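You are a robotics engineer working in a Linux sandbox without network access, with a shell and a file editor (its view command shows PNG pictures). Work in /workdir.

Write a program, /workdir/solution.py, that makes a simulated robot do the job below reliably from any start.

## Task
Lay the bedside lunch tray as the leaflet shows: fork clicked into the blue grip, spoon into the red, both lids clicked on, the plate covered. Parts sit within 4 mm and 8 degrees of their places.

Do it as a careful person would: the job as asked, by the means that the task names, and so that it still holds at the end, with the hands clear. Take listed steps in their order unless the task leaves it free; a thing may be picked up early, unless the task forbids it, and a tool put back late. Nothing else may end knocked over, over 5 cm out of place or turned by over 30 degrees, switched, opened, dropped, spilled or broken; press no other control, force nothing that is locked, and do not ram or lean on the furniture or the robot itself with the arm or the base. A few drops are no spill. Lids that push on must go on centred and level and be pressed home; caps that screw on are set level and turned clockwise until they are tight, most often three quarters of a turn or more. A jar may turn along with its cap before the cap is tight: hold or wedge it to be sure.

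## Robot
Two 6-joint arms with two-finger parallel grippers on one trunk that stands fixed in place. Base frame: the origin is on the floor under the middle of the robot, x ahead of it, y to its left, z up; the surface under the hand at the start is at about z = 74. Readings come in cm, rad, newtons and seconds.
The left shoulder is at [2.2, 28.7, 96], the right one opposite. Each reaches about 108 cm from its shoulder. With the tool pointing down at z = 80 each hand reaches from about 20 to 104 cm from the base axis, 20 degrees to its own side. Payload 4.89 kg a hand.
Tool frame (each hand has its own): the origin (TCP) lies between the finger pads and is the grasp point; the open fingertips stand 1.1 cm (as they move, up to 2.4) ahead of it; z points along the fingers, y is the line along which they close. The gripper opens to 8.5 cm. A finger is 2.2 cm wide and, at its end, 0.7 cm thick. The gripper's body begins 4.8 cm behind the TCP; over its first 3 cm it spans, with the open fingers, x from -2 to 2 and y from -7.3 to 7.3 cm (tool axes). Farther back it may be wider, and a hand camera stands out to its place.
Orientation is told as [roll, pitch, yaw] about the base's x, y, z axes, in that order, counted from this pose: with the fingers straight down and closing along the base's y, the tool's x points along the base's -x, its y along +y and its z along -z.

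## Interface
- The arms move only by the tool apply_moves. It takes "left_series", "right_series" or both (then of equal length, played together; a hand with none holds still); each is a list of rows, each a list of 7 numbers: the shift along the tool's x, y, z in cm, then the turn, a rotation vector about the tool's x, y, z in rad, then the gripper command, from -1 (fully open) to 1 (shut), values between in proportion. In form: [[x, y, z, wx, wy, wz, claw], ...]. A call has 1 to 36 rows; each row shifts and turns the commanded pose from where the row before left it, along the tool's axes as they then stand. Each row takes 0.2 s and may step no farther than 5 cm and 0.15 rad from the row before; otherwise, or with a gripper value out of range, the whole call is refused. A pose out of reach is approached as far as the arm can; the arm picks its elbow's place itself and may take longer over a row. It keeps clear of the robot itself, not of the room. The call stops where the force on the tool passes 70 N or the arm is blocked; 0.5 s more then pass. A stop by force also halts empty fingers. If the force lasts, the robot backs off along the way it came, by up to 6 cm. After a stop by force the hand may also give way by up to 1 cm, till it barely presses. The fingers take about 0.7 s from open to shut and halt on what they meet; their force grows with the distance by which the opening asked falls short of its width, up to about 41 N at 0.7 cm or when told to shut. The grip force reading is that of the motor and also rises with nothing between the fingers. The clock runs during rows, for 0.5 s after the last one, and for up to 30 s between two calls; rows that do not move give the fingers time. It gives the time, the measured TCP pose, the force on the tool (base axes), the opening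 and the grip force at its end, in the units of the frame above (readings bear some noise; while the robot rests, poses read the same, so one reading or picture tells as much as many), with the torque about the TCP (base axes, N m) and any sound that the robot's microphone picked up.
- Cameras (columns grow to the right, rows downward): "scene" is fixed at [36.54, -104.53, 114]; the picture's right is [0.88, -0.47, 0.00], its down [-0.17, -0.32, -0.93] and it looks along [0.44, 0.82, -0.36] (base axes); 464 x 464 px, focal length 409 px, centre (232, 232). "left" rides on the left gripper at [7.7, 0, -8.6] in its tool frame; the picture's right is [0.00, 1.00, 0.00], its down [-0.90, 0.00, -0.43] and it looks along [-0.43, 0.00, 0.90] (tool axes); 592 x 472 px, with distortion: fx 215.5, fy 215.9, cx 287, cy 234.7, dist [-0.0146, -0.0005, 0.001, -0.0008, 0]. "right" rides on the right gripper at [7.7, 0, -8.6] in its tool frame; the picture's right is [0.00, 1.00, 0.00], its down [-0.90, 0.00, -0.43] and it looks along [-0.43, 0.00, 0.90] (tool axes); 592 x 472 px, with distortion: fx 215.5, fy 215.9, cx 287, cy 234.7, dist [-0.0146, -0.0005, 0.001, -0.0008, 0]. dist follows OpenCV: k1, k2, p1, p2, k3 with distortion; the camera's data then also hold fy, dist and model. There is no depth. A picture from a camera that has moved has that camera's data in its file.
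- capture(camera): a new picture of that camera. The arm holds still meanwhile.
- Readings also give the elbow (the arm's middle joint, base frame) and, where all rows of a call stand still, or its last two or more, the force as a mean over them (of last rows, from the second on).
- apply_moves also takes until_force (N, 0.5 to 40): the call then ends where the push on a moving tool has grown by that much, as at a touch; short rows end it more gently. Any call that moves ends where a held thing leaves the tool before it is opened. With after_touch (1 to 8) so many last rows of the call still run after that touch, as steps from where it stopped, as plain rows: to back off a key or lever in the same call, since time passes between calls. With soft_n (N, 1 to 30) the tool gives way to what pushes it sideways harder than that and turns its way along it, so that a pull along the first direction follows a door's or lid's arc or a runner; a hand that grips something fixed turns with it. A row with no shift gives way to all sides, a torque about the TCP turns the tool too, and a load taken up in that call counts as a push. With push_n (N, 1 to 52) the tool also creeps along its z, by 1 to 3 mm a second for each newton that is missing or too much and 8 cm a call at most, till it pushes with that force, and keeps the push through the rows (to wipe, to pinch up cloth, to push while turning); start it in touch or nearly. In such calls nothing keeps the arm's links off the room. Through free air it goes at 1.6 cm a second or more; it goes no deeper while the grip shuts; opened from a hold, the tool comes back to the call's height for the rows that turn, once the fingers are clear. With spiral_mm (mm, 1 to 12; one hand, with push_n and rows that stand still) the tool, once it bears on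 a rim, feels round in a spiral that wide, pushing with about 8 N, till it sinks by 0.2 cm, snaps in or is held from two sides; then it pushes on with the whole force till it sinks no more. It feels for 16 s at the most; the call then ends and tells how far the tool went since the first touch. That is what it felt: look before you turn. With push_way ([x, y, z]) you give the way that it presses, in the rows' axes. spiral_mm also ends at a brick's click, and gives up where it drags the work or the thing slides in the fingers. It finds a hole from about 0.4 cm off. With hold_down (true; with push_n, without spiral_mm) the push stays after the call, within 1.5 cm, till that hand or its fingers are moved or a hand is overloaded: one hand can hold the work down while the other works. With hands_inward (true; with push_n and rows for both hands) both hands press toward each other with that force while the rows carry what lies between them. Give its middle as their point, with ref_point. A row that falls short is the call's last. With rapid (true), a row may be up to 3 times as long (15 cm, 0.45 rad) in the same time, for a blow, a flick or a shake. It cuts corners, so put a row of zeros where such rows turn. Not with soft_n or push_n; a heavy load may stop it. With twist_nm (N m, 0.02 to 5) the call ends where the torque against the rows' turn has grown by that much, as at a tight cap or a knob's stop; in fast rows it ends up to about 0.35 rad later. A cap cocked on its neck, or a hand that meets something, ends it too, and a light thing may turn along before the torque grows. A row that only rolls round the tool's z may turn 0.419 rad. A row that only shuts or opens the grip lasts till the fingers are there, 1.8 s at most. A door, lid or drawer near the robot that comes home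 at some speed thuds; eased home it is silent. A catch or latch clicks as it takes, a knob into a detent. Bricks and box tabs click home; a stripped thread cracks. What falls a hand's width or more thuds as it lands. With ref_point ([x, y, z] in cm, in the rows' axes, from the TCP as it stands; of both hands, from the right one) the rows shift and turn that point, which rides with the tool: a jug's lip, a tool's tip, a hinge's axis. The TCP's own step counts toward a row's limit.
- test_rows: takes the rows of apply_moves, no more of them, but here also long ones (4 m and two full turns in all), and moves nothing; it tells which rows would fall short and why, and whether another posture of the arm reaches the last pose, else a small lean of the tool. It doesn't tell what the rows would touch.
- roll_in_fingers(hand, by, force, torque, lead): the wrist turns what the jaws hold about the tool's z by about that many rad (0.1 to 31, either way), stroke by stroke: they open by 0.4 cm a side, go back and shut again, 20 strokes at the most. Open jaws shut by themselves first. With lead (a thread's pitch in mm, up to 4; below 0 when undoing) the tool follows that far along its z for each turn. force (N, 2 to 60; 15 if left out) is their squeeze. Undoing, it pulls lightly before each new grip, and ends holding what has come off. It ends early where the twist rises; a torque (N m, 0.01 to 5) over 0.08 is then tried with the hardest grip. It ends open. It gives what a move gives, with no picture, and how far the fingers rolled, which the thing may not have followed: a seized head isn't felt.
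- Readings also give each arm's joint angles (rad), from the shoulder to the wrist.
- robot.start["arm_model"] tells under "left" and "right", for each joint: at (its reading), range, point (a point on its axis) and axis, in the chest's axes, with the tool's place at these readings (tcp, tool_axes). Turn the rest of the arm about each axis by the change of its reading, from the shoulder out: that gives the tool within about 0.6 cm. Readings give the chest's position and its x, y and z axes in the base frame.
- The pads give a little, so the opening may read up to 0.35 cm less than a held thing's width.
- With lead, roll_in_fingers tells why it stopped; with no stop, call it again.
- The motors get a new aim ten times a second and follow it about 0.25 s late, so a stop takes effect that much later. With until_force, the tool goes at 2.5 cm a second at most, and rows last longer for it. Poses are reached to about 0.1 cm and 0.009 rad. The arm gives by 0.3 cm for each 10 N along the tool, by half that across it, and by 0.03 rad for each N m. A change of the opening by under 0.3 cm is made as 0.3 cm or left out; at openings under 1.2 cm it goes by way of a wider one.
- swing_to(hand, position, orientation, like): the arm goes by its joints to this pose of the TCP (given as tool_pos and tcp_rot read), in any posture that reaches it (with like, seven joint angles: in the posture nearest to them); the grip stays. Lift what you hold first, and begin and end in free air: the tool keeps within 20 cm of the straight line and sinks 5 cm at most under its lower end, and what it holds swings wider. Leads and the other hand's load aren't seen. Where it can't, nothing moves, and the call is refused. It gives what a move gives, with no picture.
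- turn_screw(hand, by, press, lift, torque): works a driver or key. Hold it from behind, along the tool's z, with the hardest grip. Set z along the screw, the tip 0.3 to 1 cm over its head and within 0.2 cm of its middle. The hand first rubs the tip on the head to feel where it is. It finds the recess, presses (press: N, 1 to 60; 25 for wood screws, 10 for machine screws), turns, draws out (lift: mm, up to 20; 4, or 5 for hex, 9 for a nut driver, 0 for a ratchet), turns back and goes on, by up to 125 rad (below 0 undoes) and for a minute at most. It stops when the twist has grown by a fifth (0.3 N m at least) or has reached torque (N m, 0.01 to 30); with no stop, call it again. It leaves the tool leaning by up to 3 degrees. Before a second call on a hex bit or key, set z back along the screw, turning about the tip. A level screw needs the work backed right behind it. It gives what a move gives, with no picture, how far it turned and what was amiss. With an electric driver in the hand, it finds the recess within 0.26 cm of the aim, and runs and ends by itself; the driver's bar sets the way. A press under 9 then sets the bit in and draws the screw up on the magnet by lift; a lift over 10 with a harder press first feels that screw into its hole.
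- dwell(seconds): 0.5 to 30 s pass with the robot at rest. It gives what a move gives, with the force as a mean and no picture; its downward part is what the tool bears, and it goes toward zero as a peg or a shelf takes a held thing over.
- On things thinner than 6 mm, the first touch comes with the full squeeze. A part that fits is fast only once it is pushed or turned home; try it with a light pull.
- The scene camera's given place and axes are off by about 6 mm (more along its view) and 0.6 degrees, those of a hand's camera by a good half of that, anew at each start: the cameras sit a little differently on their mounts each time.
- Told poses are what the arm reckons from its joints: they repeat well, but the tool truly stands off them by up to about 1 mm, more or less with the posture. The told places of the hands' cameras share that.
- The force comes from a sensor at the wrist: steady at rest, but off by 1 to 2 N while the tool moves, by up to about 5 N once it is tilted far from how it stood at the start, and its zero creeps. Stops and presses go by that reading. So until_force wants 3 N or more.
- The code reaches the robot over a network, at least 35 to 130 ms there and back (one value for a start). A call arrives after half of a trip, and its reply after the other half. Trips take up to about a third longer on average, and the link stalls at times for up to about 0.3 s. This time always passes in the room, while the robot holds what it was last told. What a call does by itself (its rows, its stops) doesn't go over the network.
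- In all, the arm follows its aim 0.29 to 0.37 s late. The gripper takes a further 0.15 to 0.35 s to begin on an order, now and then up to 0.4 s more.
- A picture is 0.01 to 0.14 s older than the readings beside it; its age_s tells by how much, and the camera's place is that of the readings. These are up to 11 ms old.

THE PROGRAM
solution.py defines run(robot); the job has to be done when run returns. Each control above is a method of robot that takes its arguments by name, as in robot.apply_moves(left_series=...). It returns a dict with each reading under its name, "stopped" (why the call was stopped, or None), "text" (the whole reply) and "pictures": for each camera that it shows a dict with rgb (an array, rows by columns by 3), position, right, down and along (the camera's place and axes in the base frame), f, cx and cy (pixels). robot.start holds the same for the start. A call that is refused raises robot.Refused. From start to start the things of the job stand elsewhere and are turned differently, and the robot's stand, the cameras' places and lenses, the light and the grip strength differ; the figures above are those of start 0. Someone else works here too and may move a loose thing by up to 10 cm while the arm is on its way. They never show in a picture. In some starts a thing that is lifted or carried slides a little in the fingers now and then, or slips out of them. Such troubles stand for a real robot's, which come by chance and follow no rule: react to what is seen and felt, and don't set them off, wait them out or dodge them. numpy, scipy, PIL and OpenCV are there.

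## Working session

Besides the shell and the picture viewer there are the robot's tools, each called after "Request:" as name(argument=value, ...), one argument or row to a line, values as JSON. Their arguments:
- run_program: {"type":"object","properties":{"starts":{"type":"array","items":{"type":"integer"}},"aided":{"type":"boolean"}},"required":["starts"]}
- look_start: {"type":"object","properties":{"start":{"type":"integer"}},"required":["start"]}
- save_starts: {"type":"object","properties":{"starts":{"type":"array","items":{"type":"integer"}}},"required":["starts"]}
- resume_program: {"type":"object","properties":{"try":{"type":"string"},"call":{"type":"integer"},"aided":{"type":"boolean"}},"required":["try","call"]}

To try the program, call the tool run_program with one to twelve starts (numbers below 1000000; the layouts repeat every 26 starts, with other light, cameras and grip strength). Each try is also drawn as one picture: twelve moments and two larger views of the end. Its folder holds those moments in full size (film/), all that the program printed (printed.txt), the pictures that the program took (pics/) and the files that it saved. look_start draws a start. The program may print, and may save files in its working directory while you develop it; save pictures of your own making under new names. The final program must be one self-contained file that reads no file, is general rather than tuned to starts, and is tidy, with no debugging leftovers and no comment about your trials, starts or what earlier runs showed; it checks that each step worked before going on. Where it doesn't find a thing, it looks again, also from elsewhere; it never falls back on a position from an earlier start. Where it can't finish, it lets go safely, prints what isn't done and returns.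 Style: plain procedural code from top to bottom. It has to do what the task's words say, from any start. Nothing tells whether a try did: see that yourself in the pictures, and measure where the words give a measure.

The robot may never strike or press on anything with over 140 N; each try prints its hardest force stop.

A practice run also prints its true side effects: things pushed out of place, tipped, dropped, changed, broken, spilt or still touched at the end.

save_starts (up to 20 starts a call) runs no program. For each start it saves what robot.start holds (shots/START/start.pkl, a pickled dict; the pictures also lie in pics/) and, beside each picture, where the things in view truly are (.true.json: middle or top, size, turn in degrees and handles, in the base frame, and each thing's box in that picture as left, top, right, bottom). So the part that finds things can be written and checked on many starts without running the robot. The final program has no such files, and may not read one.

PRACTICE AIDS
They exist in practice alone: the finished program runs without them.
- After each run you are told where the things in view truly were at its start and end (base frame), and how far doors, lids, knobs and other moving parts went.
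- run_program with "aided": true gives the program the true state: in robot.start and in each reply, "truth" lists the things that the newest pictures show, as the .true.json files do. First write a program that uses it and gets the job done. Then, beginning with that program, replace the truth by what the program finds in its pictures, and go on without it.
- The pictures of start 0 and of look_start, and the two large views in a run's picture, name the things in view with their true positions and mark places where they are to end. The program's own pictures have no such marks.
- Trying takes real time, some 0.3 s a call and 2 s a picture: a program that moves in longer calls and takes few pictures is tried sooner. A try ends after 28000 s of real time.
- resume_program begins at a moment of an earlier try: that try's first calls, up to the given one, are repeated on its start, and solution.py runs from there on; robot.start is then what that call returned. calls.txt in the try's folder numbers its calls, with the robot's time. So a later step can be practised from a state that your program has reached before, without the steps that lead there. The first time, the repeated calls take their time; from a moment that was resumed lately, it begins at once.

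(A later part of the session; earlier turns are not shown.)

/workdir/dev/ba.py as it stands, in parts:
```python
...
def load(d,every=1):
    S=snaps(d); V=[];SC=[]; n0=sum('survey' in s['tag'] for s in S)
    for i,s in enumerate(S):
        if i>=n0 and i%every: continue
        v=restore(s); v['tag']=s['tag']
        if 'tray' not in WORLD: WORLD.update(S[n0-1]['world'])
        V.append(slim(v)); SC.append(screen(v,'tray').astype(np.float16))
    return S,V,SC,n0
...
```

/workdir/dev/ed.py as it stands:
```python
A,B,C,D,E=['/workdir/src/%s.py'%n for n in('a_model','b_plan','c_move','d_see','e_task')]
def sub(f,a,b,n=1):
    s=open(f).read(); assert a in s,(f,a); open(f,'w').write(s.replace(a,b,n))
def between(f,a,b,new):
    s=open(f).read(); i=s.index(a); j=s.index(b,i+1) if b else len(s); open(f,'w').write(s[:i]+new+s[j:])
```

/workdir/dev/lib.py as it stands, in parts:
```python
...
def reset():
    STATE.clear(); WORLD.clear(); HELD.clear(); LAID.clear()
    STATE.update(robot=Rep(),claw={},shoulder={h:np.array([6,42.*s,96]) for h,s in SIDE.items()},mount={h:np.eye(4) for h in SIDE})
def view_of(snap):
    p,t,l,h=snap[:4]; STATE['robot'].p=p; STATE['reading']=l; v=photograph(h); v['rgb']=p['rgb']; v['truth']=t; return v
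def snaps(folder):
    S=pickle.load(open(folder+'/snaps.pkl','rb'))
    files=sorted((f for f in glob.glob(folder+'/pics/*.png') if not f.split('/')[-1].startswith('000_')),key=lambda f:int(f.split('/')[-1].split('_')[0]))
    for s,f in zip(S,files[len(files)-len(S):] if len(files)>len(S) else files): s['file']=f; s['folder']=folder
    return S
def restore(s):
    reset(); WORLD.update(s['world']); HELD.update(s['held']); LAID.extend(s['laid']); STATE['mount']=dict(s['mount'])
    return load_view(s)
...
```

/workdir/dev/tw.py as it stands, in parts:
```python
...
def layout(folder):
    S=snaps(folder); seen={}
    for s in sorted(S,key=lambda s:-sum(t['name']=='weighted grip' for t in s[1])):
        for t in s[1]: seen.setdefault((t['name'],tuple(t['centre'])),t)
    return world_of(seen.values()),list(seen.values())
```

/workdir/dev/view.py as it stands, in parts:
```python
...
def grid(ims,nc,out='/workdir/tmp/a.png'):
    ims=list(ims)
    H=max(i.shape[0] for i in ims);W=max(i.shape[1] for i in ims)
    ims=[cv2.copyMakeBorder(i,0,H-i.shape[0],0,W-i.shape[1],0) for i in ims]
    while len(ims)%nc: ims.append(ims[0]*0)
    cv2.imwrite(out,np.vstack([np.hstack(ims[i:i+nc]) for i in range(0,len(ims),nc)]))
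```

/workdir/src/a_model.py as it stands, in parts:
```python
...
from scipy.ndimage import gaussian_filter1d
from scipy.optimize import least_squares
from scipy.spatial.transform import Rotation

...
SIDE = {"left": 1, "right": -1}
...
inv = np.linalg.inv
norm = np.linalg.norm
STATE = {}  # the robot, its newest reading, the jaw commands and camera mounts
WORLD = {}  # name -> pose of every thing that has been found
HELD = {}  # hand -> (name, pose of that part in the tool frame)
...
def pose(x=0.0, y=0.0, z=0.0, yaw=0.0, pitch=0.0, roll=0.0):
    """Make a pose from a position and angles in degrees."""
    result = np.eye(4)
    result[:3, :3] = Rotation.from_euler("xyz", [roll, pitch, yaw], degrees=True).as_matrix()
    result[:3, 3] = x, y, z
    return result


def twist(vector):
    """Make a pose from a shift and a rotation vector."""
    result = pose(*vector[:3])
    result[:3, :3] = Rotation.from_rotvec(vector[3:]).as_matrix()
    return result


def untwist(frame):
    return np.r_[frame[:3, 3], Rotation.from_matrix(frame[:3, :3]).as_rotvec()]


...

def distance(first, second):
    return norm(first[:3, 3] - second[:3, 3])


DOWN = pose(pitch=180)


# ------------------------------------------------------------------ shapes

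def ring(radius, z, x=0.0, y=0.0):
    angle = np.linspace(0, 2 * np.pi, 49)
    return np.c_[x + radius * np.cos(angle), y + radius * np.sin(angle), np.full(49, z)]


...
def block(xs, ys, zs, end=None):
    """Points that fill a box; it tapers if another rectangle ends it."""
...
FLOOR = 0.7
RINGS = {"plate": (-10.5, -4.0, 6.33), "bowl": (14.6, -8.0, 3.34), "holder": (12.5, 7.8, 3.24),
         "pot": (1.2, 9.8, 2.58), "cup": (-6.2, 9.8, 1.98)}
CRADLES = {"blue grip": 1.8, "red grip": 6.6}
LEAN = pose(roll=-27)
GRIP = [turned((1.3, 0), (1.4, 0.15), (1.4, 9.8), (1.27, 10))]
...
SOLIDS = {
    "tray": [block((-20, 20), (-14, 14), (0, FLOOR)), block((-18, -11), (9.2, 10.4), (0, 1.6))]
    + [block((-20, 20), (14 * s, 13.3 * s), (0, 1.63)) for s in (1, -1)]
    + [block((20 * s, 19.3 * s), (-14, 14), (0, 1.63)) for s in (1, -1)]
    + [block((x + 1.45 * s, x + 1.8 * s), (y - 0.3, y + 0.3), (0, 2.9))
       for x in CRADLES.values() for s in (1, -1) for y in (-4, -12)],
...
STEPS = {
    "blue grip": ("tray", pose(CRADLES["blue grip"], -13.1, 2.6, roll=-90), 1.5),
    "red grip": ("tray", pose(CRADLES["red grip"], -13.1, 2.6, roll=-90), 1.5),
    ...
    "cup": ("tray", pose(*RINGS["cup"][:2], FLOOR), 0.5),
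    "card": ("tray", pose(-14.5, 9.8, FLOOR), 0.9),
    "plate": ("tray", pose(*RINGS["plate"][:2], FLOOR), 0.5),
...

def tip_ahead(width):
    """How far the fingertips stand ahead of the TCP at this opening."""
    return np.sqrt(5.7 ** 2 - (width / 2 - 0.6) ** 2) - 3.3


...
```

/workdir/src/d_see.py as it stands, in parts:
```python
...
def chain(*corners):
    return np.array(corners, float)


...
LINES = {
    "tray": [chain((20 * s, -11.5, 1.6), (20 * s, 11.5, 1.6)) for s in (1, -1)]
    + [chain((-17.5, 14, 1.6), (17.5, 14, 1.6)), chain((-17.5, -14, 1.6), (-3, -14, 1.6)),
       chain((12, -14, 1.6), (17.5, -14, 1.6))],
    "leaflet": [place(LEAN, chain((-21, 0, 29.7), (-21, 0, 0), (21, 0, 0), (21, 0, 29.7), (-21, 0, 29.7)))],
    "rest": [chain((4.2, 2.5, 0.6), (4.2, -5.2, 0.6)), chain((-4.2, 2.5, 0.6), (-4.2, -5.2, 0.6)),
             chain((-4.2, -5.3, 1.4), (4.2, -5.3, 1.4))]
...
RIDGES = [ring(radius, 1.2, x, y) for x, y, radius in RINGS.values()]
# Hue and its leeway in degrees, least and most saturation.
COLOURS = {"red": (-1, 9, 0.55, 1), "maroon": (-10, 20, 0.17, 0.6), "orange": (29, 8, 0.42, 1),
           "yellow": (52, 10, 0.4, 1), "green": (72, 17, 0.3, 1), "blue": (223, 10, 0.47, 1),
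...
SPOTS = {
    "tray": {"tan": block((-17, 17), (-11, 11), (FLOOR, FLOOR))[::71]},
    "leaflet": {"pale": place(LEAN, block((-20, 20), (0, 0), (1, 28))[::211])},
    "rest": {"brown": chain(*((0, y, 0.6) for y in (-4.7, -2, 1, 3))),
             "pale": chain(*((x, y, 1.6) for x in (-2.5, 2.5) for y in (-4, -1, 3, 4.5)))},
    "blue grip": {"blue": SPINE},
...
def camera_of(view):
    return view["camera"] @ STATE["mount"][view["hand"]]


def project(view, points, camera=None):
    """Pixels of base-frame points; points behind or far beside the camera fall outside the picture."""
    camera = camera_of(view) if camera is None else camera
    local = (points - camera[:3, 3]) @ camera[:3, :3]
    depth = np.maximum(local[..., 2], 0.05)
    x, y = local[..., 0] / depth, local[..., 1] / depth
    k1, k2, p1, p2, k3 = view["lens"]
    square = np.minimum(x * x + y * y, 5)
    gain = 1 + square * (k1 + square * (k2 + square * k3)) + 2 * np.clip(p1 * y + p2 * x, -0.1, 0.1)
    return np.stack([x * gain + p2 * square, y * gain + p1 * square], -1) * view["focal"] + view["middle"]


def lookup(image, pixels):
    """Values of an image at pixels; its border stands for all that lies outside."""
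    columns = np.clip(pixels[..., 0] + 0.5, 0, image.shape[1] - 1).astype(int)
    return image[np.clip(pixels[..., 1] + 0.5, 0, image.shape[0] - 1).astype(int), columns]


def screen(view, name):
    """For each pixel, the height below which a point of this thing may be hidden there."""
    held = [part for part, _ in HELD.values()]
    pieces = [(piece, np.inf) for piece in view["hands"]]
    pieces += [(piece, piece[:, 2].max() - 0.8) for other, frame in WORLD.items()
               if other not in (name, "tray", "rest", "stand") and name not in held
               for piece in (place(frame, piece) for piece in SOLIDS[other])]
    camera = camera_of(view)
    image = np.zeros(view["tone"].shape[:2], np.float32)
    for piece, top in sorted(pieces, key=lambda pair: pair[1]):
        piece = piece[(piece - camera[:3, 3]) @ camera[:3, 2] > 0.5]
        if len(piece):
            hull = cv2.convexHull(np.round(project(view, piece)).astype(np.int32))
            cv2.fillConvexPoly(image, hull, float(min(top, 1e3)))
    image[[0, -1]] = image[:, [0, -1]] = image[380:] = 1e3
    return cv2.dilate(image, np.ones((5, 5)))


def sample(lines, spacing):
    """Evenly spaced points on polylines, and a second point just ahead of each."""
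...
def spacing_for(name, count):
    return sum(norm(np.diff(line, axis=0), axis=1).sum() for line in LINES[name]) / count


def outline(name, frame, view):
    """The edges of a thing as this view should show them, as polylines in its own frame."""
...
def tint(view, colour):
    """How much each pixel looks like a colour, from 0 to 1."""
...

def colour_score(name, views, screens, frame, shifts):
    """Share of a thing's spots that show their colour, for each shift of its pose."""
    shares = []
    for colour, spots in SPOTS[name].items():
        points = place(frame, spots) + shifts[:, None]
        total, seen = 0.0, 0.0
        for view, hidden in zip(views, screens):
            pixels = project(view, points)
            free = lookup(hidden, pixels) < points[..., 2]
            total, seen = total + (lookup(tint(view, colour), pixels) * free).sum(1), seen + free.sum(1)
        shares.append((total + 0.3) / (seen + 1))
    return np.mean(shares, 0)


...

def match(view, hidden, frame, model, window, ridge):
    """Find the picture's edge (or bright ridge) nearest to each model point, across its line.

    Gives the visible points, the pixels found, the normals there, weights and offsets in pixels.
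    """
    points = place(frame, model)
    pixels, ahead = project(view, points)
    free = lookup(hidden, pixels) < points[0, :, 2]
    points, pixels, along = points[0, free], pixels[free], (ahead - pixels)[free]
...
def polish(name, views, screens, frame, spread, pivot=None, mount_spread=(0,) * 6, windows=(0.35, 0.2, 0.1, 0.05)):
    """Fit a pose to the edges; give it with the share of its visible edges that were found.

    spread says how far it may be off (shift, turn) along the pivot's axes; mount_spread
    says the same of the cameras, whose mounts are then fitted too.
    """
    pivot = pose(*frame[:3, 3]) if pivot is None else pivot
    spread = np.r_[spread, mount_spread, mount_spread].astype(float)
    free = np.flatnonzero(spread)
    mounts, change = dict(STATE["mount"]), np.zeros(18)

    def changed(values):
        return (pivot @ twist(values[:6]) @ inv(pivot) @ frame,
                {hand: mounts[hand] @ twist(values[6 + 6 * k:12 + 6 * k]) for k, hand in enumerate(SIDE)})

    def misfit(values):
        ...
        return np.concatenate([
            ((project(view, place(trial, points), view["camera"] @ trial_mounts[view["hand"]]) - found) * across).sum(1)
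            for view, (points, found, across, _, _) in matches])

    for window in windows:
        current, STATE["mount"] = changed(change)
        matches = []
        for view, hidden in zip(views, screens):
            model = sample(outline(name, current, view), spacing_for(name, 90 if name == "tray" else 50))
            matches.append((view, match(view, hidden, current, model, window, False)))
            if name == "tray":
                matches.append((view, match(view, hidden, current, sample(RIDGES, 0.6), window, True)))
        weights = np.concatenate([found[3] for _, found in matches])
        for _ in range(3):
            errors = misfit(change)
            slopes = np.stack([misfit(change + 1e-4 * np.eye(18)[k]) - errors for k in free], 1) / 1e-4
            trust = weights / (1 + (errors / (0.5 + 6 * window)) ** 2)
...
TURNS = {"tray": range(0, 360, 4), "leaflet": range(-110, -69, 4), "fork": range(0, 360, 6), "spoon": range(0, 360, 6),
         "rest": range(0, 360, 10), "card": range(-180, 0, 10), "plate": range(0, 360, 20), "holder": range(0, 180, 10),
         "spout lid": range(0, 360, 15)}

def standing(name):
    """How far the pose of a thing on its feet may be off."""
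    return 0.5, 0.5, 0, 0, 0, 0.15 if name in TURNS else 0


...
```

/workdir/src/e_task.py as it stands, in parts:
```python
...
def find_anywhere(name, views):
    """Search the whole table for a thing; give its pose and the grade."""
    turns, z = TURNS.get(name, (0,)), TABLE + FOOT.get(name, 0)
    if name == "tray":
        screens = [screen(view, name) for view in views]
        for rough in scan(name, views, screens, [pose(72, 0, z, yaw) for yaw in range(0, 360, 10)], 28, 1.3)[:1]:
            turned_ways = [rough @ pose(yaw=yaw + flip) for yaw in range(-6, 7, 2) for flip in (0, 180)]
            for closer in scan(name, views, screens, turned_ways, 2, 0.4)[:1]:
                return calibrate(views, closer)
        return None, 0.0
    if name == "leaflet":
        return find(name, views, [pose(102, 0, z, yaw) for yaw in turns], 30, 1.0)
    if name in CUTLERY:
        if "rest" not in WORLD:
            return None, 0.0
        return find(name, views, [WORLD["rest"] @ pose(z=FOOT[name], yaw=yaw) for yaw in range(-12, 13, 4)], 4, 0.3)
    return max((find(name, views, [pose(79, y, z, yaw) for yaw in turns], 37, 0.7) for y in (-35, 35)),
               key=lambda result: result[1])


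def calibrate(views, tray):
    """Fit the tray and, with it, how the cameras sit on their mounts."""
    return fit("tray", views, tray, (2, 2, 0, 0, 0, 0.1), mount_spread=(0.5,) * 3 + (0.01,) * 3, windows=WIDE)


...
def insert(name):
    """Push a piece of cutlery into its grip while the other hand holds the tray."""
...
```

```bash
cd /workdir/dev; cp -r ../src ../tmp/src_v1; cat t_find.py; cat t_leaf.py | head -30; cat tw.py; python - <<'E'
import pickle,glob,numpy as np
for f in sorted(glob.glob('../shots/*/pics/*scene*.true.json'),key=lambda f:int(f.split('/')[2]))[:26]:
    import json; T=json.load(open(f)); T=T['things'] if isinstance(T,dict) and 'things' in T else T
    try:
        l=[t for t in T if t['name']=='leaflet'][0]; t=[t for t in T if t['name']=='bedside tray'][0]
        print(f.split('/')[2],l['centre'],l['yaw'],t['centre'],t['yaw'],end=' | ')
    except Exception as e: print(f,e,str(T)[:200]); break
E
```

```text
from lib import *
for s in map(int,sys.argv[1:]):
    reset(); d=f'/workdir/runs/019_start{s}'; V=[view_of(x) for x in tw.snaps(d)]; W,_=tw.layout(d); t=time.time(); out=[]
    vs=[V[i] for i in(0,1,2,3,7,8,9,10)]
    for n in ('tray',)+LOOSE:
        t0=time.time(); f,g=find_anywhere(n,vs)
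        if f is None: out.append(n.upper()+' none'); continue
        note(n,f)
        if n not in W: continue
        T=W[n] if 'grip' not in n else min((W['blue grip'],W['red grip']),key=lambda T:distance(T,f))
        e=distance(T,f); a=wrap(heading(f)-heading(T),180 if n=='holder' else 360) if n in TURNS else 0
        out.append(f"{n[:2]+n.split()[-1][0]*(' ' in n)} {g:.2f}"+(f" !{e:.2f}" if e>.6 else '')+(f" !{a:.0f}d" if abs(a)>4 else '')+(f" {time.time()-t0:.0f}s" if time.time()-t0>4 else ''))
    print(s,'|'.join(out),round(time.time()-t),flush=True)
from carve import *
K=16; x,z=np.meshgrid(np.linspace(-25,25,50*K),np.linspace(33,-3,36*K)); ims=[]
for d,ids in(('020_start0',(2,6)),('020_start4',(2,6))):
    S=snaps('../runs/'+d); T={}
    for s in S: T.update(truths(s))
    for i in ids:
        s=S[i]; s['mount']=S[20]['mount']; v=restore(s)
        p=place(T['leaflet']@LEAN,np.stack([x,0*x,z],-1).reshape(-1,3)); im=cv2.remap(v['rgb'],project(v,p).astype(np.float32).reshape(*x.shape,2),None,cv2.INTER_CUBIC)[:,:,::-1]
        im=np.clip(im*1.4,0,255).astype(np.uint8).copy()
        for a in range(-25,26,5):
            for b in range(0,34,5): cv2.circle(im,((a+25)*K,(33-b)*K),2,(0,255,0),-1)
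        ims.append(im)
grid(ims,2)
"""truth -> my frames"""
import numpy as np, pickle, glob
from scipy.spatial.transform import Rotation as Rot
def _p(x,y,z,yaw):
    T=np.eye(4); T[:3,:3]=Rot.from_euler('z',yaw,degrees=True).as_matrix(); T[:3,3]=x,y,z; return T
NAMES={'bedside tray':'tray','lipped plate':'plate','plate cover':'cover','pea soup bowl':'bowl','soup bowl lid':'bowl lid','two-handled holder':'holder','peach dessert pot':'pot','tablet cup':'cup','feeding beaker':'beaker','diet card':'card','spout lid':'spout lid','card stand':'stand','cutlery rest':'rest','short fork':'fork','short spoon':'spoon','leaflet':'leaflet','weighted grip':'grip'}
def world_of(things):
    W={}; grips=[]
    for t in things:
        n=NAMES.get(t['name']); x,y,z=t['centre']; f=t['foot_top_z'][0]
        if n is None: continue
        if n=='grip': grips.append(_p(x,y,f,0))
        elif n=='rest': W[n]=_p(x,y,f,t['yaw']-90)
        elif n=='fork': W[n]=_p(x,y,75.4,t['yaw']+180)@_p(0,-.3,0,0)
        elif n=='spoon': W[n]=_p(x,y,75.4,t['yaw']+180)
        elif n=='leaflet': W[n]=_p(x,y,74,t['yaw'])@_p(0,-9.65,0,0)
        else: W[n]=_p(x,y,f,t['yaw'])
    if len(grips)==2: W['blue grip'],W['red grip']=grips
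    if 'card' in W and 'stand' not in W: W['stand']=W['card']@_p(0,0,-.8,0)
    return W
def snaps(folder): return [pickle.load(open(f,'rb')) for f in sorted(glob.glob(folder+'/snap*.pkl'))]
def layout(folder):
    S=snaps(folder); seen={}
    for s in sorted(S,key=lambda s:-sum(t['name']=='weighted grip' for t in s[1])):
        for t in s[1]: seen.setdefault((t['name'],tuple(t['centre'])),t)
    return world_of(seen.values()),list(seen.values())
../shots/0/pics/000_scene.true.json list index out of range [{'name': 'bedside tray', 'centre': [73.7, -13.2, 75.5], 'size': [40.0, 28.0, 2.9], 'yaw': -92.0, 'tilt': 0, 'foot_top_z': [74.0, 76.9], 'box': [127, 202, 283, 276]}, {'name': 'lipped plate', 'centre'
```

```bash
cd /workdir/dev; cat > /tmp/e1.py <<'E'
import sys; sys.path.insert(0,'/workdir/dev')
from ed import *
sub(A,"from scipy.optimize import least_squares\n","")
between(A,'def twist(vector):','def untwist','''def twist(vector):
    """Make a pose from a shift and a rotation vector, or many poses from many."""
    vector = np.array(vector, float)
    result = np.tile(np.eye(4), vector.shape[:-1] + (1, 1))
    result[..., :3, :3] = Rotation.from_rotvec(vector[..., 3:]).as_matrix()
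    result[..., :3, 3] = vector[..., :3]
    return result


''')
sub(A,'''def distance(first, second):
    return norm(first[:3, 3] - second[:3, 3])
''','''def distance(first, second):
    return norm(first[:3, 3] - second[:3, 3])


def angle(first, second):
    """Degrees between two unit vectors."""
    return np.degrees(np.arccos(np.clip(first @ second, -1, 1)))
''')
sub(A,'''    angle = np.linspace(0, 2 * np.pi, 49)
    return np.c_[x + radius * np.cos(angle), y + radius * np.sin(angle), np.full(49, z)]''','''    turn = np.linspace(0, 2 * np.pi, 49)
    return np.c_[x + radius * np.cos(turn), y + radius * np.sin(turn), np.full(49, z)]''')
sub(A,"LEAN = pose(roll=-27)","LEAN = pose(roll=-30)")
between(A,'    "tray": [block((-20, 20)','    "leaflet"','''    "tray": [block((-20, 20), (-14, 14), (0, FLOOR)), block((-18, -11), (9.3, 10.7), (0, 1.9))]
    + [block((-20, 20), (14 * s, 13.6 * s), (0, 1.75)) for s in (1, -1)]
    + [block((20 * s, 19.6 * s), (-14, 14), (0, 1.75)) for s in (1, -1)]
    + [block((x - 1, x + 1), (-13.5, -13.05), (0, 2.85)) for x in CRADLES.values()]
    + [block((x + 1.45 * s, x + 1.8 * s), (y - 0.3, y + 0.3), (0, 2.9))
       for x in CRADLES.values() for s in (1, -1) for y in (-4, -12)]
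    + [np.r_[ring(radius - 0.1, 1.25, x, y)[k:k + 4], ring(radius + 0.1, 1.25, x, y)[k:k + 4]]
       for x, y, radius in RINGS.values() for k in range(0, 48, 3)],
''')
sub(A,'-13.1, 2.6','-12.75, 2.6',2)
sub(A,'"card": ("tray", pose(-14.5, 9.8, FLOOR), 0.9)','"card": ("tray", pose(-14.5, 10.0, FLOOR), 1.2)')
sub(A,'''def tip_ahead(width):''','''def middle(name, frame=np.eye(4)):
    """The middle of a thing's main piece."""
    return place(frame, (SOLIDS[name][0].min(0) + SOLIDS[name][0].max(0))[None] / 2)[0]


def tip_ahead(width):''')

between(D,'    "tray": [chain((20 * s','    "rest": [chain','''    "tray": [chain((x * s, -11.5, 1.75), (x * s, 11.5, 1.75)) for s in (1, -1) for x in (19.6, 20)]
    + [chain((a, y * s, 1.75), (b, y * s, 1.75)) for y in (13.62, 14)
       for a, b, s in ((-17.5, 17.5, 1), (-17.5, -3, -1), (12, 17.5, -1))],
    "leaflet": [place(LEAN, line) for line in (
        chain((-21, 0, 29.7), (-21, 0, 0), (21, 0, 0), (21, 0, 29.7), (-21, 0, 29.7)),
        chain((7, 0, 2), (16.7, 0, 2), (16.7, 0, 8.7), (7, 0, 8.7), (7, 0, 2)))],
''')
between(D,'COLOURS = {','SPINE =','''COLOURS = {"red": (-6, 14, 0.55, 1), "maroon": (-10, 20, 0.17, 0.6), "orange": (30, 9, 0.42, 1),
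           "yellow": (52, 10, 0.4, 1), "green": (76, 20, 0.22, 1), "blue": (223, 10, 0.42, 1),
           "tan": (32, 7, 0.2, 0.42), "brown": (26, 6, 0.35, 0.65), "pale": (0, 180, 0, 0.27)}
''')
sub(D,'''    "leaflet": {"pale": place(LEAN, block((-20, 20), (0, 0), (1, 28))[::211])},''','''    "leaflet": {"pale": place(LEAN, block((-20, 20), (0, 0), (1, 28))[::211]),
                "maroon": place(LEAN, chain((-7.3, 0, 6), (9.3, 0, 4.4), (15.5, 0, 3.5), (-18, 0, 14.4), (-0.4, 0, 14.2)))},''')
between(D,'def screen(view, name):','    camera = camera_of(view)\n    image','''def screen(view, name):
    """For each pixel, the height below which a point of this thing may be hidden there."""
    pieces = [(piece, np.inf) for piece in view["hands"]]
    if name not in [part for part, _ in HELD.values()]:
        pieces += [(piece, piece[:, 2].max() - 0.8) for other, frame in WORLD.items()
                   if other not in (name, "tray", "rest")
                   for piece in (place(frame, piece) for piece in SOLIDS[other])]
''')
between(D,'def colour_score(','def match(','''def colour_score(name, views, screens, frames):
    """Share of a thing's spots that show their colour, for each of many poses."""
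    shares = []
    for colour, spots in SPOTS[name].items():
        points = place(frames, spots)
        total, seen = 0.0, 0.0
        for view, hidden in zip(views, screens):
            pixels = project(view, points)
            free = lookup(hidden, pixels) < points[..., 2]
            total, seen = total + (lookup(tint(view, colour), pixels) * free).sum(1), seen + free.sum(1)
        shares.append((total + 0.3) / (seen + 1))
    return np.mean(shares, 0)


def likeness(name, views, screens, frames, slack, rough=False):
    """Score many like poses by the colours and by the grain along the edges, to within slack cm."""
    colour = colour_score(name, views, screens, frames)
    keep = colour > max(0.33, 0.6 * colour.max())
    likely = frames[colour.argmax()]
    total, seen = 0.0, 0.0
    for view, hidden in zip(views, screens):
        lines = LINES[name] if rough else outline(name, likely, view)
        points = place(frames[keep, None], sample(lines + (RIDGES if name == "tray" else []), spacing_for(name, 32)))
        pixels = project(view, points)
        dx, dy = np.moveaxis(pixels[:, 1] - pixels[:, 0], -1, 0)
        blur = np.clip(round(220 * slack / (camera_of(view)[2, 3] - likely[2, 3] + 3)) / 2, 0.5, 5)
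        if view.get("blurred", (0,))[0] != blur:
            view["blurred"] = blur, cv2.GaussianBlur(view["grain"], (0, 0), blur)
        edge = lookup(view["blurred"][1], pixels[:, 0])
        edge = ((dy * dy - dx * dx) * edge[..., 0] - 2 * dx * dy * edge[..., 1]) / (dx * dx + dy * dy + 1e-12)
        free = lookup(hidden, pixels[:, 0]) < points[:, 0, :, 2]
        total, seen = total + (edge * free).sum(1), seen + free.sum(1)
    colour[keep] *= total / (seen + 12)
    return colour * keep


def scan(name, views, screens, frames, radius, step):
    """Shift each of the poses over a grid; give the best separate fits, best first."""
    line = np.arange(-int(radius / step), int(radius / step) + 1) * step
    shifts = twist(np.stack(np.meshgrid(line, line, 0, 0, 0, 0), -1).reshape(-1, 6))
    scores = np.array([likeness(name, views, screens, shifts @ frame, step, frame[2, 2] > 0.9) for frame in frames])
    for frame, score in zip(frames, scores):
        for other in WORLD.keys() - {name, "tray", "rest", "stand"}:
            score[norm((shifts[:, :3, 3] + frame[:3, 3] - WORLD[other][:3, 3]) * [1, 1, 4], axis=1) < 1.5] = 0
    fits = []
    while len(fits) < 5 and scores.max() > 0:
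        which, where = np.unravel_index(scores.argmax(), scores.shape)
        fits.append(shifts[where] @ frames[which])
        scores[:, norm(shifts[:, :2, 3] - shifts[where, :2, 3], axis=1) < 1.5] = 0
    return fits


def hunt(name, views, screens, frame, spread, pivot=None):
    """Try many poses round this one, ever nearer to the best so far."""
    trials = np.random.default_rng(0).normal(size=(100 * np.count_nonzero(spread), 6)) * spread
    trials[0] = 0
    for share in (1, 0.7, 0.5, 0.35, 0.2):
        about = pose(*middle(name, frame)) if pivot is None else pivot
        frames = about @ twist(share * trials) @ inv(about) @ frame
        frame = frames[likeness(name, views, screens, frames, 0.5 * share).argmax()]
    return frame


''')
sub(D,"pivot = pose(*frame[:3, 3]) if pivot is None else pivot\n    spread","pivot = pose(*middle(name, frame)) if pivot is None else pivot\n    spread")
sub(D,'spacing_for(name, 90 if name == "tray" else 50)','spacing_for(name, 140 if name == "tray" else 50)')
between(D,'def standing(name):',None,'''def resting(name, frame):
    """How far the pose of a thing may be off, if it rests at the height and tilt that it is known to have."""
    return 0.5, 0.5, 0, 0, 0, 0.12 if name in TURNS or frame[2, 2] < 0.9 else 0


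def fit(name, views, frame, spread, **options):
    """Fit a pose to pictures; give it with a grade from 0 to 1."""
    screens = [screen(view, name) for view in views]
    frame, edges = polish(name, views, screens, frame, spread, **options)
    return frame, edges * colour_score(name, views, screens, frame[None])[0]


def find(name, views, frames, radius, step, spread=None):
    """Search round the given poses; give the best pose and a grade from 0 to 1."""
    screens = [screen(view, name) for view in views]
    results = [(frames[0], 0.0)]
    for rough in scan(name, views, screens, frames, radius, step):
        freedom = spread or resting(name, rough)
        results.append(fit(name, views, hunt(name, views, screens, rough, freedom), freedom))
    return best(results)


def best(results):
    return max(results, key=lambda result: result[1])
''')
sub(E,'''        for rough in scan(name, views, screens, [pose(72, 0, z, yaw) for yaw in range(0, 360, 10)], 28, 1.3)[:1]:
            turned_ways = [rough @ pose(yaw=yaw + flip) for yaw in range(-6, 7, 2) for flip in (0, 180)]
            for closer in scan(name, views, screens, turned_ways, 2, 0.4)[:1]:
                return calibrate(views, closer)''','''        for rough in scan(name, views, screens, [pose(72, 0, z, yaw) for yaw in range(0, 360, 10)], 28, 1.3)[:1]:
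            turned_ways = [rough @ pose(yaw=yaw + flip) for yaw in range(-6, 7, 2) for flip in (0, 180)]
            for closer in scan(name, views, screens, turned_ways, 2, 0.4)[:1]:
                return calibrate(views, closer)''')
E
python /tmp/e1.py; (python t_find.py 0 1 2 3 4 5 > ../tmp/f1.txt 2>&1 & python t_find.py 6 7 8 9 10 11 > ../tmp/f2.txt 2>&1; wait); cat ../tmp/f1.txt ../tmp/f2.txt | cut -c1-260
```

```text
0 tr 0.49 !1.70|le 0.37 !1.44|pl 0.53 !1.60 5s|co 0.32 !1.53|ho 0.35 !1.38|bo 0.38 !2.03|bol 0.26 !3.16|spl 0.47 !2.03|blg 0.50 !1.30|reg 0.49 !1.31|po 0.37 !2.42|ca 0.48 !1.67|be 0.33 !1.18|cu 0.56 !1.59|re 0.60 !2.30 25s|sp 0.52 !2.32|fo 0.45 !6.54 58
1 tr 0.75|le 0.55|pl 0.66 5s|co 0.70|ho 0.61|bo 0.72|bol 0.74|spl 0.70|blg 0.78|reg 0.78|po 0.67|ca 0.69|be 0.70|cu 0.74|re 0.70 22s|sp 0.67|fo 0.61 54
2 tr 0.65|le 0.48|pl 0.64 5s|co 0.63|ho 0.51|bo 0.64|bol 0.44|spl 0.56 !137d|blg 0.80|reg 0.71|po 0.47|ca 0.64|be 0.57|cu 0.66|re 0.67 23s|sp 0.58 !0.71|fo 0.52 56
3 tr 0.74|pl 0.63 5s|co 0.73|ho 0.61|bo 0.53|bol 0.80|spl 0.46 !74d|blg 0.82|reg 0.79|po 0.51|ca 0.57|be 0.63|cu 0.71|re 0.72 17s|sp 0.67|fo 0.62 51
4 tr 0.74|le 0.53|pl 0.65 5s|co 0.57|ho 0.59|bo 0.64|bol 0.79|spl 0.74|blg 0.79|reg 0.82|po 0.64|ca 0.62|be 0.67|cu 0.70|re 0.73 24s|sp 0.64|fo 0.59 58
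5 tr 0.73|le 0.52|pl 0.67 5s|co 0.63|ho 0.63|bo 0.64|bol 0.76|spl 0.70|blg 0.79|reg 0.83|po 0.51|ca 0.61|be 0.62|cu 0.78|re 0.65 25s|sp 0.72|fo 0.73 58
6 tr 0.61 !0.72|le 0.45 !0.93|pl 0.59 !0.71 5s|co 0.53 !0.72|ho 0.39|bo 0.46|bol 0.50|spl 0.54|blg 0.74 !0.61|reg 0.72 !0.65|po 0.48 !0.72|ca 0.57 !1.00|be 0.45|cu 0.65 !0.71|re 0.52 !0.73 20s|sp 0.56 !0.60|fo 0.47 !0.83 53
7 tr 0.77|le 0.53|pl 0.69|co 0.61|ho 0.63|bo 0.55|bol 0.78|spl 0.70|blg 0.82|reg 0.79|po 0.55|ca 0.62|be 0.65|cu 0.77|re 0.71 25s|sp 0.70|fo 0.59 57
8 tr 0.79 !0.61|le 0.54|pl 0.66 5s|co 0.69|ho 0.66|bo 0.68|bol 0.82|spl 0.71|blg 0.82|reg 0.84|po 0.59|ca 0.58|be 0.66|cu 0.79|re 0.76 !0.73 26s|sp 0.71 !0.69|fo 0.72 59
9 tr 0.78|le 0.54|pl 0.69 5s|co 0.62|ho 0.60|bo 0.69|bol 0.77|spl 0.70|blg 0.81|reg 0.80|po 0.50|ca 0.66|be 0.73|cu 0.78|re 0.81 21s|sp 0.72|fo 0.71 54
10 tr 0.77|pl 0.69 5s|co 0.59|ho 0.69|bo 0.64|bol 0.76|spl 0.72|blg 0.85|reg 0.81|po 0.57|ca 0.61|be 0.68|cu 0.78|re 0.73 24s|sp 0.78|fo 0.74 58
11 tr 0.66 !0.65|le 0.44 !0.66|pl 0.51 !0.65 5s|co 0.51|ho 0.59 !0.66|bo 0.58|bol 0.50|spl 0.58|blg 0.56|reg 0.69|po 0.40|ca 0.47 !0.63|be 0.59|cu 0.64 !0.64|re 0.60 !0.96 23s|sp 0.48|fo 0.48 56
```

```bash
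cd /workdir/dev; cat > t_cal3.py <<'E'
from lib import *
def rim(xs,ys,z): return [chain((x*s,-11.5,z),(x*s,11.5,z)) for s in(1,-1) for x in xs]+[chain((a,y*s,z),(b,y*s,z)) for y in ys for a,b,s in((-17.5,17.5,1),(-17.5,-3,-1),(12,17.5,-1))]
VAR={'old':rim([20],[14],1.6),'both':rim([19.6,20],[13.62,14],1.75),'outer':rim([20],[14],1.75),'mid':rim([19.85],[13.85],1.7)}
for s in map(int,sys.argv[1:]):
    reset(); d=f'/workdir/runs/019_start{s}'; V=[view_of(x) for x in tw.snaps(d)]; W,_=tw.layout(d); vs=[V[i] for i in(0,1,2,3,7,8,9,10)]; out=[]
    for k,L in VAR.items():
        LINES['tray']=L; WORLD.clear(); STATE['mount']={h:np.eye(4) for h in SIDE}
        f,g=find_anywhere('tray',vs); e1=distance(f,W['tray']); WORLD.update(W)
        f,g2=calibrate(V,f); e2=(f-W['tray'])[:2,3]
        es=[distance(fit(n,vs,W[n],resting(n,W[n]))[0],W[n]) for n in('pot','cup','bowl','cover','bowl lid','beaker') if n in W]
        out.append('%s %.2f %.2f|%.2f %5.2f %5.2f|%.2f'%(k,g,e1,g2,*e2,np.mean(es)))
    print('%2d'%s,'  '.join(out),flush=True)
E
(python t_cal3.py 0 1 2 3 4 5 > ../tmp/f1.txt 2>&1 & python t_cal3.py 6 7 8 9 10 11 > ../tmp/f2.txt 2>&1; wait); cat ../tmp/f1.txt ../tmp/f2.txt | cut -c1-260
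```

```text
 0 old 0.66 0.64|0.66  0.01  0.08|0.23  both 0.49 1.70|0.45  0.58 -0.21|0.50  outer 0.64 0.44|0.64  0.06  0.06|0.19  mid 0.59 0.75|0.63 -0.00  0.09|0.18
 1 old 0.77 0.86|0.80  0.08  0.00|0.06  both 0.75 0.52|0.77  0.08  0.00|0.06  outer 0.74 0.67|0.77  0.08 -0.00|0.06  mid 0.70 1.13|0.73  0.05  0.02|0.06
 2 old 0.72 0.19|0.76  0.03  0.08|0.14  both 0.65 0.49|0.70  0.03  0.09|0.13  outer 0.68 0.19|0.72  0.04  0.08|0.14  mid 0.64 0.42|0.70  0.02  0.08|0.16
 3 old 0.77 0.53|0.81 -0.03  0.01|0.13  both 0.74 0.34|0.78 -0.04  0.01|0.11  outer 0.74 0.34|0.77 -0.04 -0.00|0.12  mid 0.69 0.90|0.74 -0.04  0.02|0.08
 4 old 0.76 0.48|0.78  0.04 -0.13|0.18  both 0.74 0.43|0.76  0.04 -0.14|0.18  outer 0.73 0.35|0.75  0.04 -0.15|0.17  mid 0.69 0.55|0.72  0.00 -0.12|0.16
 5 old 0.76 0.17|0.79 -0.01  0.07|0.20  both 0.73 0.27|0.76 -0.02  0.06|0.17  outer 0.73 0.18|0.76 -0.02  0.06|0.17  mid 0.71 0.57|0.75 -0.04  0.07|0.17
 6 old 0.61 0.81|0.79  0.10  0.04|0.09  both 0.61 0.72|0.77  0.10  0.05|0.08  outer 0.60 0.71|0.77  0.10  0.04|0.10  mid 0.59 1.21|0.73  0.10  0.06|0.13
 7 old 0.80 0.63|0.82  0.09  0.00|0.11  both 0.77 0.38|0.79  0.09  0.00|0.10  outer 0.77 0.36|0.78  0.09 -0.00|0.10  mid 0.71 0.47|0.75  0.08  0.01|0.13
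 8 old 0.81 0.98|0.84  0.09  0.05|0.11  both 0.79 0.61|0.81  0.09  0.05|0.11  outer 0.78 0.56|0.80  0.09  0.05|0.10  mid 0.74 1.05|0.77  0.08  0.07|0.11
 9 old 0.81 0.76|0.83 -0.01 -0.15|0.07  both 0.78 0.50|0.80 -0.01 -0.15|0.08  outer 0.77 0.66|0.80 -0.01 -0.15|0.07  mid 0.73 0.84|0.76 -0.04 -0.14|0.06
10 old 0.79 0.38|0.76 -0.02 -0.08|0.11  both 0.77 0.28|0.75 -0.02 -0.09|0.10  outer 0.76 0.22|0.73 -0.03 -0.10|0.09  mid 0.74 0.67|0.74 -0.02 -0.04|0.08
11 old 0.71 0.81|0.78  0.12  0.01|0.06  both 0.66 0.65|0.75  0.11  0.01|0.06  outer 0.68 0.78|0.74  0.11 -0.00|0.07  mid 0.67 0.93|0.74  0.10  0.03|0.08
```

```bash
cd /workdir/dev; python - <<'E'
from ed import *
between(D,'    "tray": [chain((x * s','    "leaflet": [place','''    "tray": [chain((20 * s, -11.5, 1.75), (20 * s, 11.5, 1.75)) for s in (1, -1)]
    + [chain((a, y, 1.75), (b, y, 1.75)) for a, b, y in ((-17.5, 17.5, 14), (-17.5, -3, -14), (12, 17.5, -14))],
''')
sub(D,'140 if name','90 if name')
E
cat > t_x.py <<'E'
from carve import *
ims=[]; K=36
S=snaps('../runs/020_start4')
x,z=np.meshgrid(np.linspace(-3.5,3.5,7*K),np.linspace(5.5,-1,int(6.5*K)))
def ortho(v,f,y):
    p=place(f,np.stack([x,0*x+y,z],-1).reshape(-1,3)); im=cv2.remap(v['rgb'],project(v,p).astype(np.float32).reshape(*x.shape,2),None,cv2.INTER_CUBIC)[:,:,::-1]
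    return np.clip(im*1.3,0,255).astype(np.uint8).copy()
c=[s for s in S if s['tag'].startswith('take:card')][:2]+[s for s in S if s['tag'].startswith('put:card')][:1]
for s in c: v=restore(s); ims.append(ortho(v,WORLD['card'],-.2 if (inv(WORLD['card'])@camera_of(v))[1,3]<0 else .2))
flat=pose(74.8,5.0,74.9,91)@pose(roll=90)@pose(z=-2.5)
L=[]
for s in S:
    if s['id']>520:
        t=np.array(s['pic']['position']); L.append((norm(t-flat[:3,3]),s['id'],s))
for _,i,s in sorted(L,key=lambda a:a[:2])[:24:5]: v=restore(s); ims.append(ortho(v,flat,.2))
grid(ims,4)
E
python t_x.py
```

```text
(no output)
```

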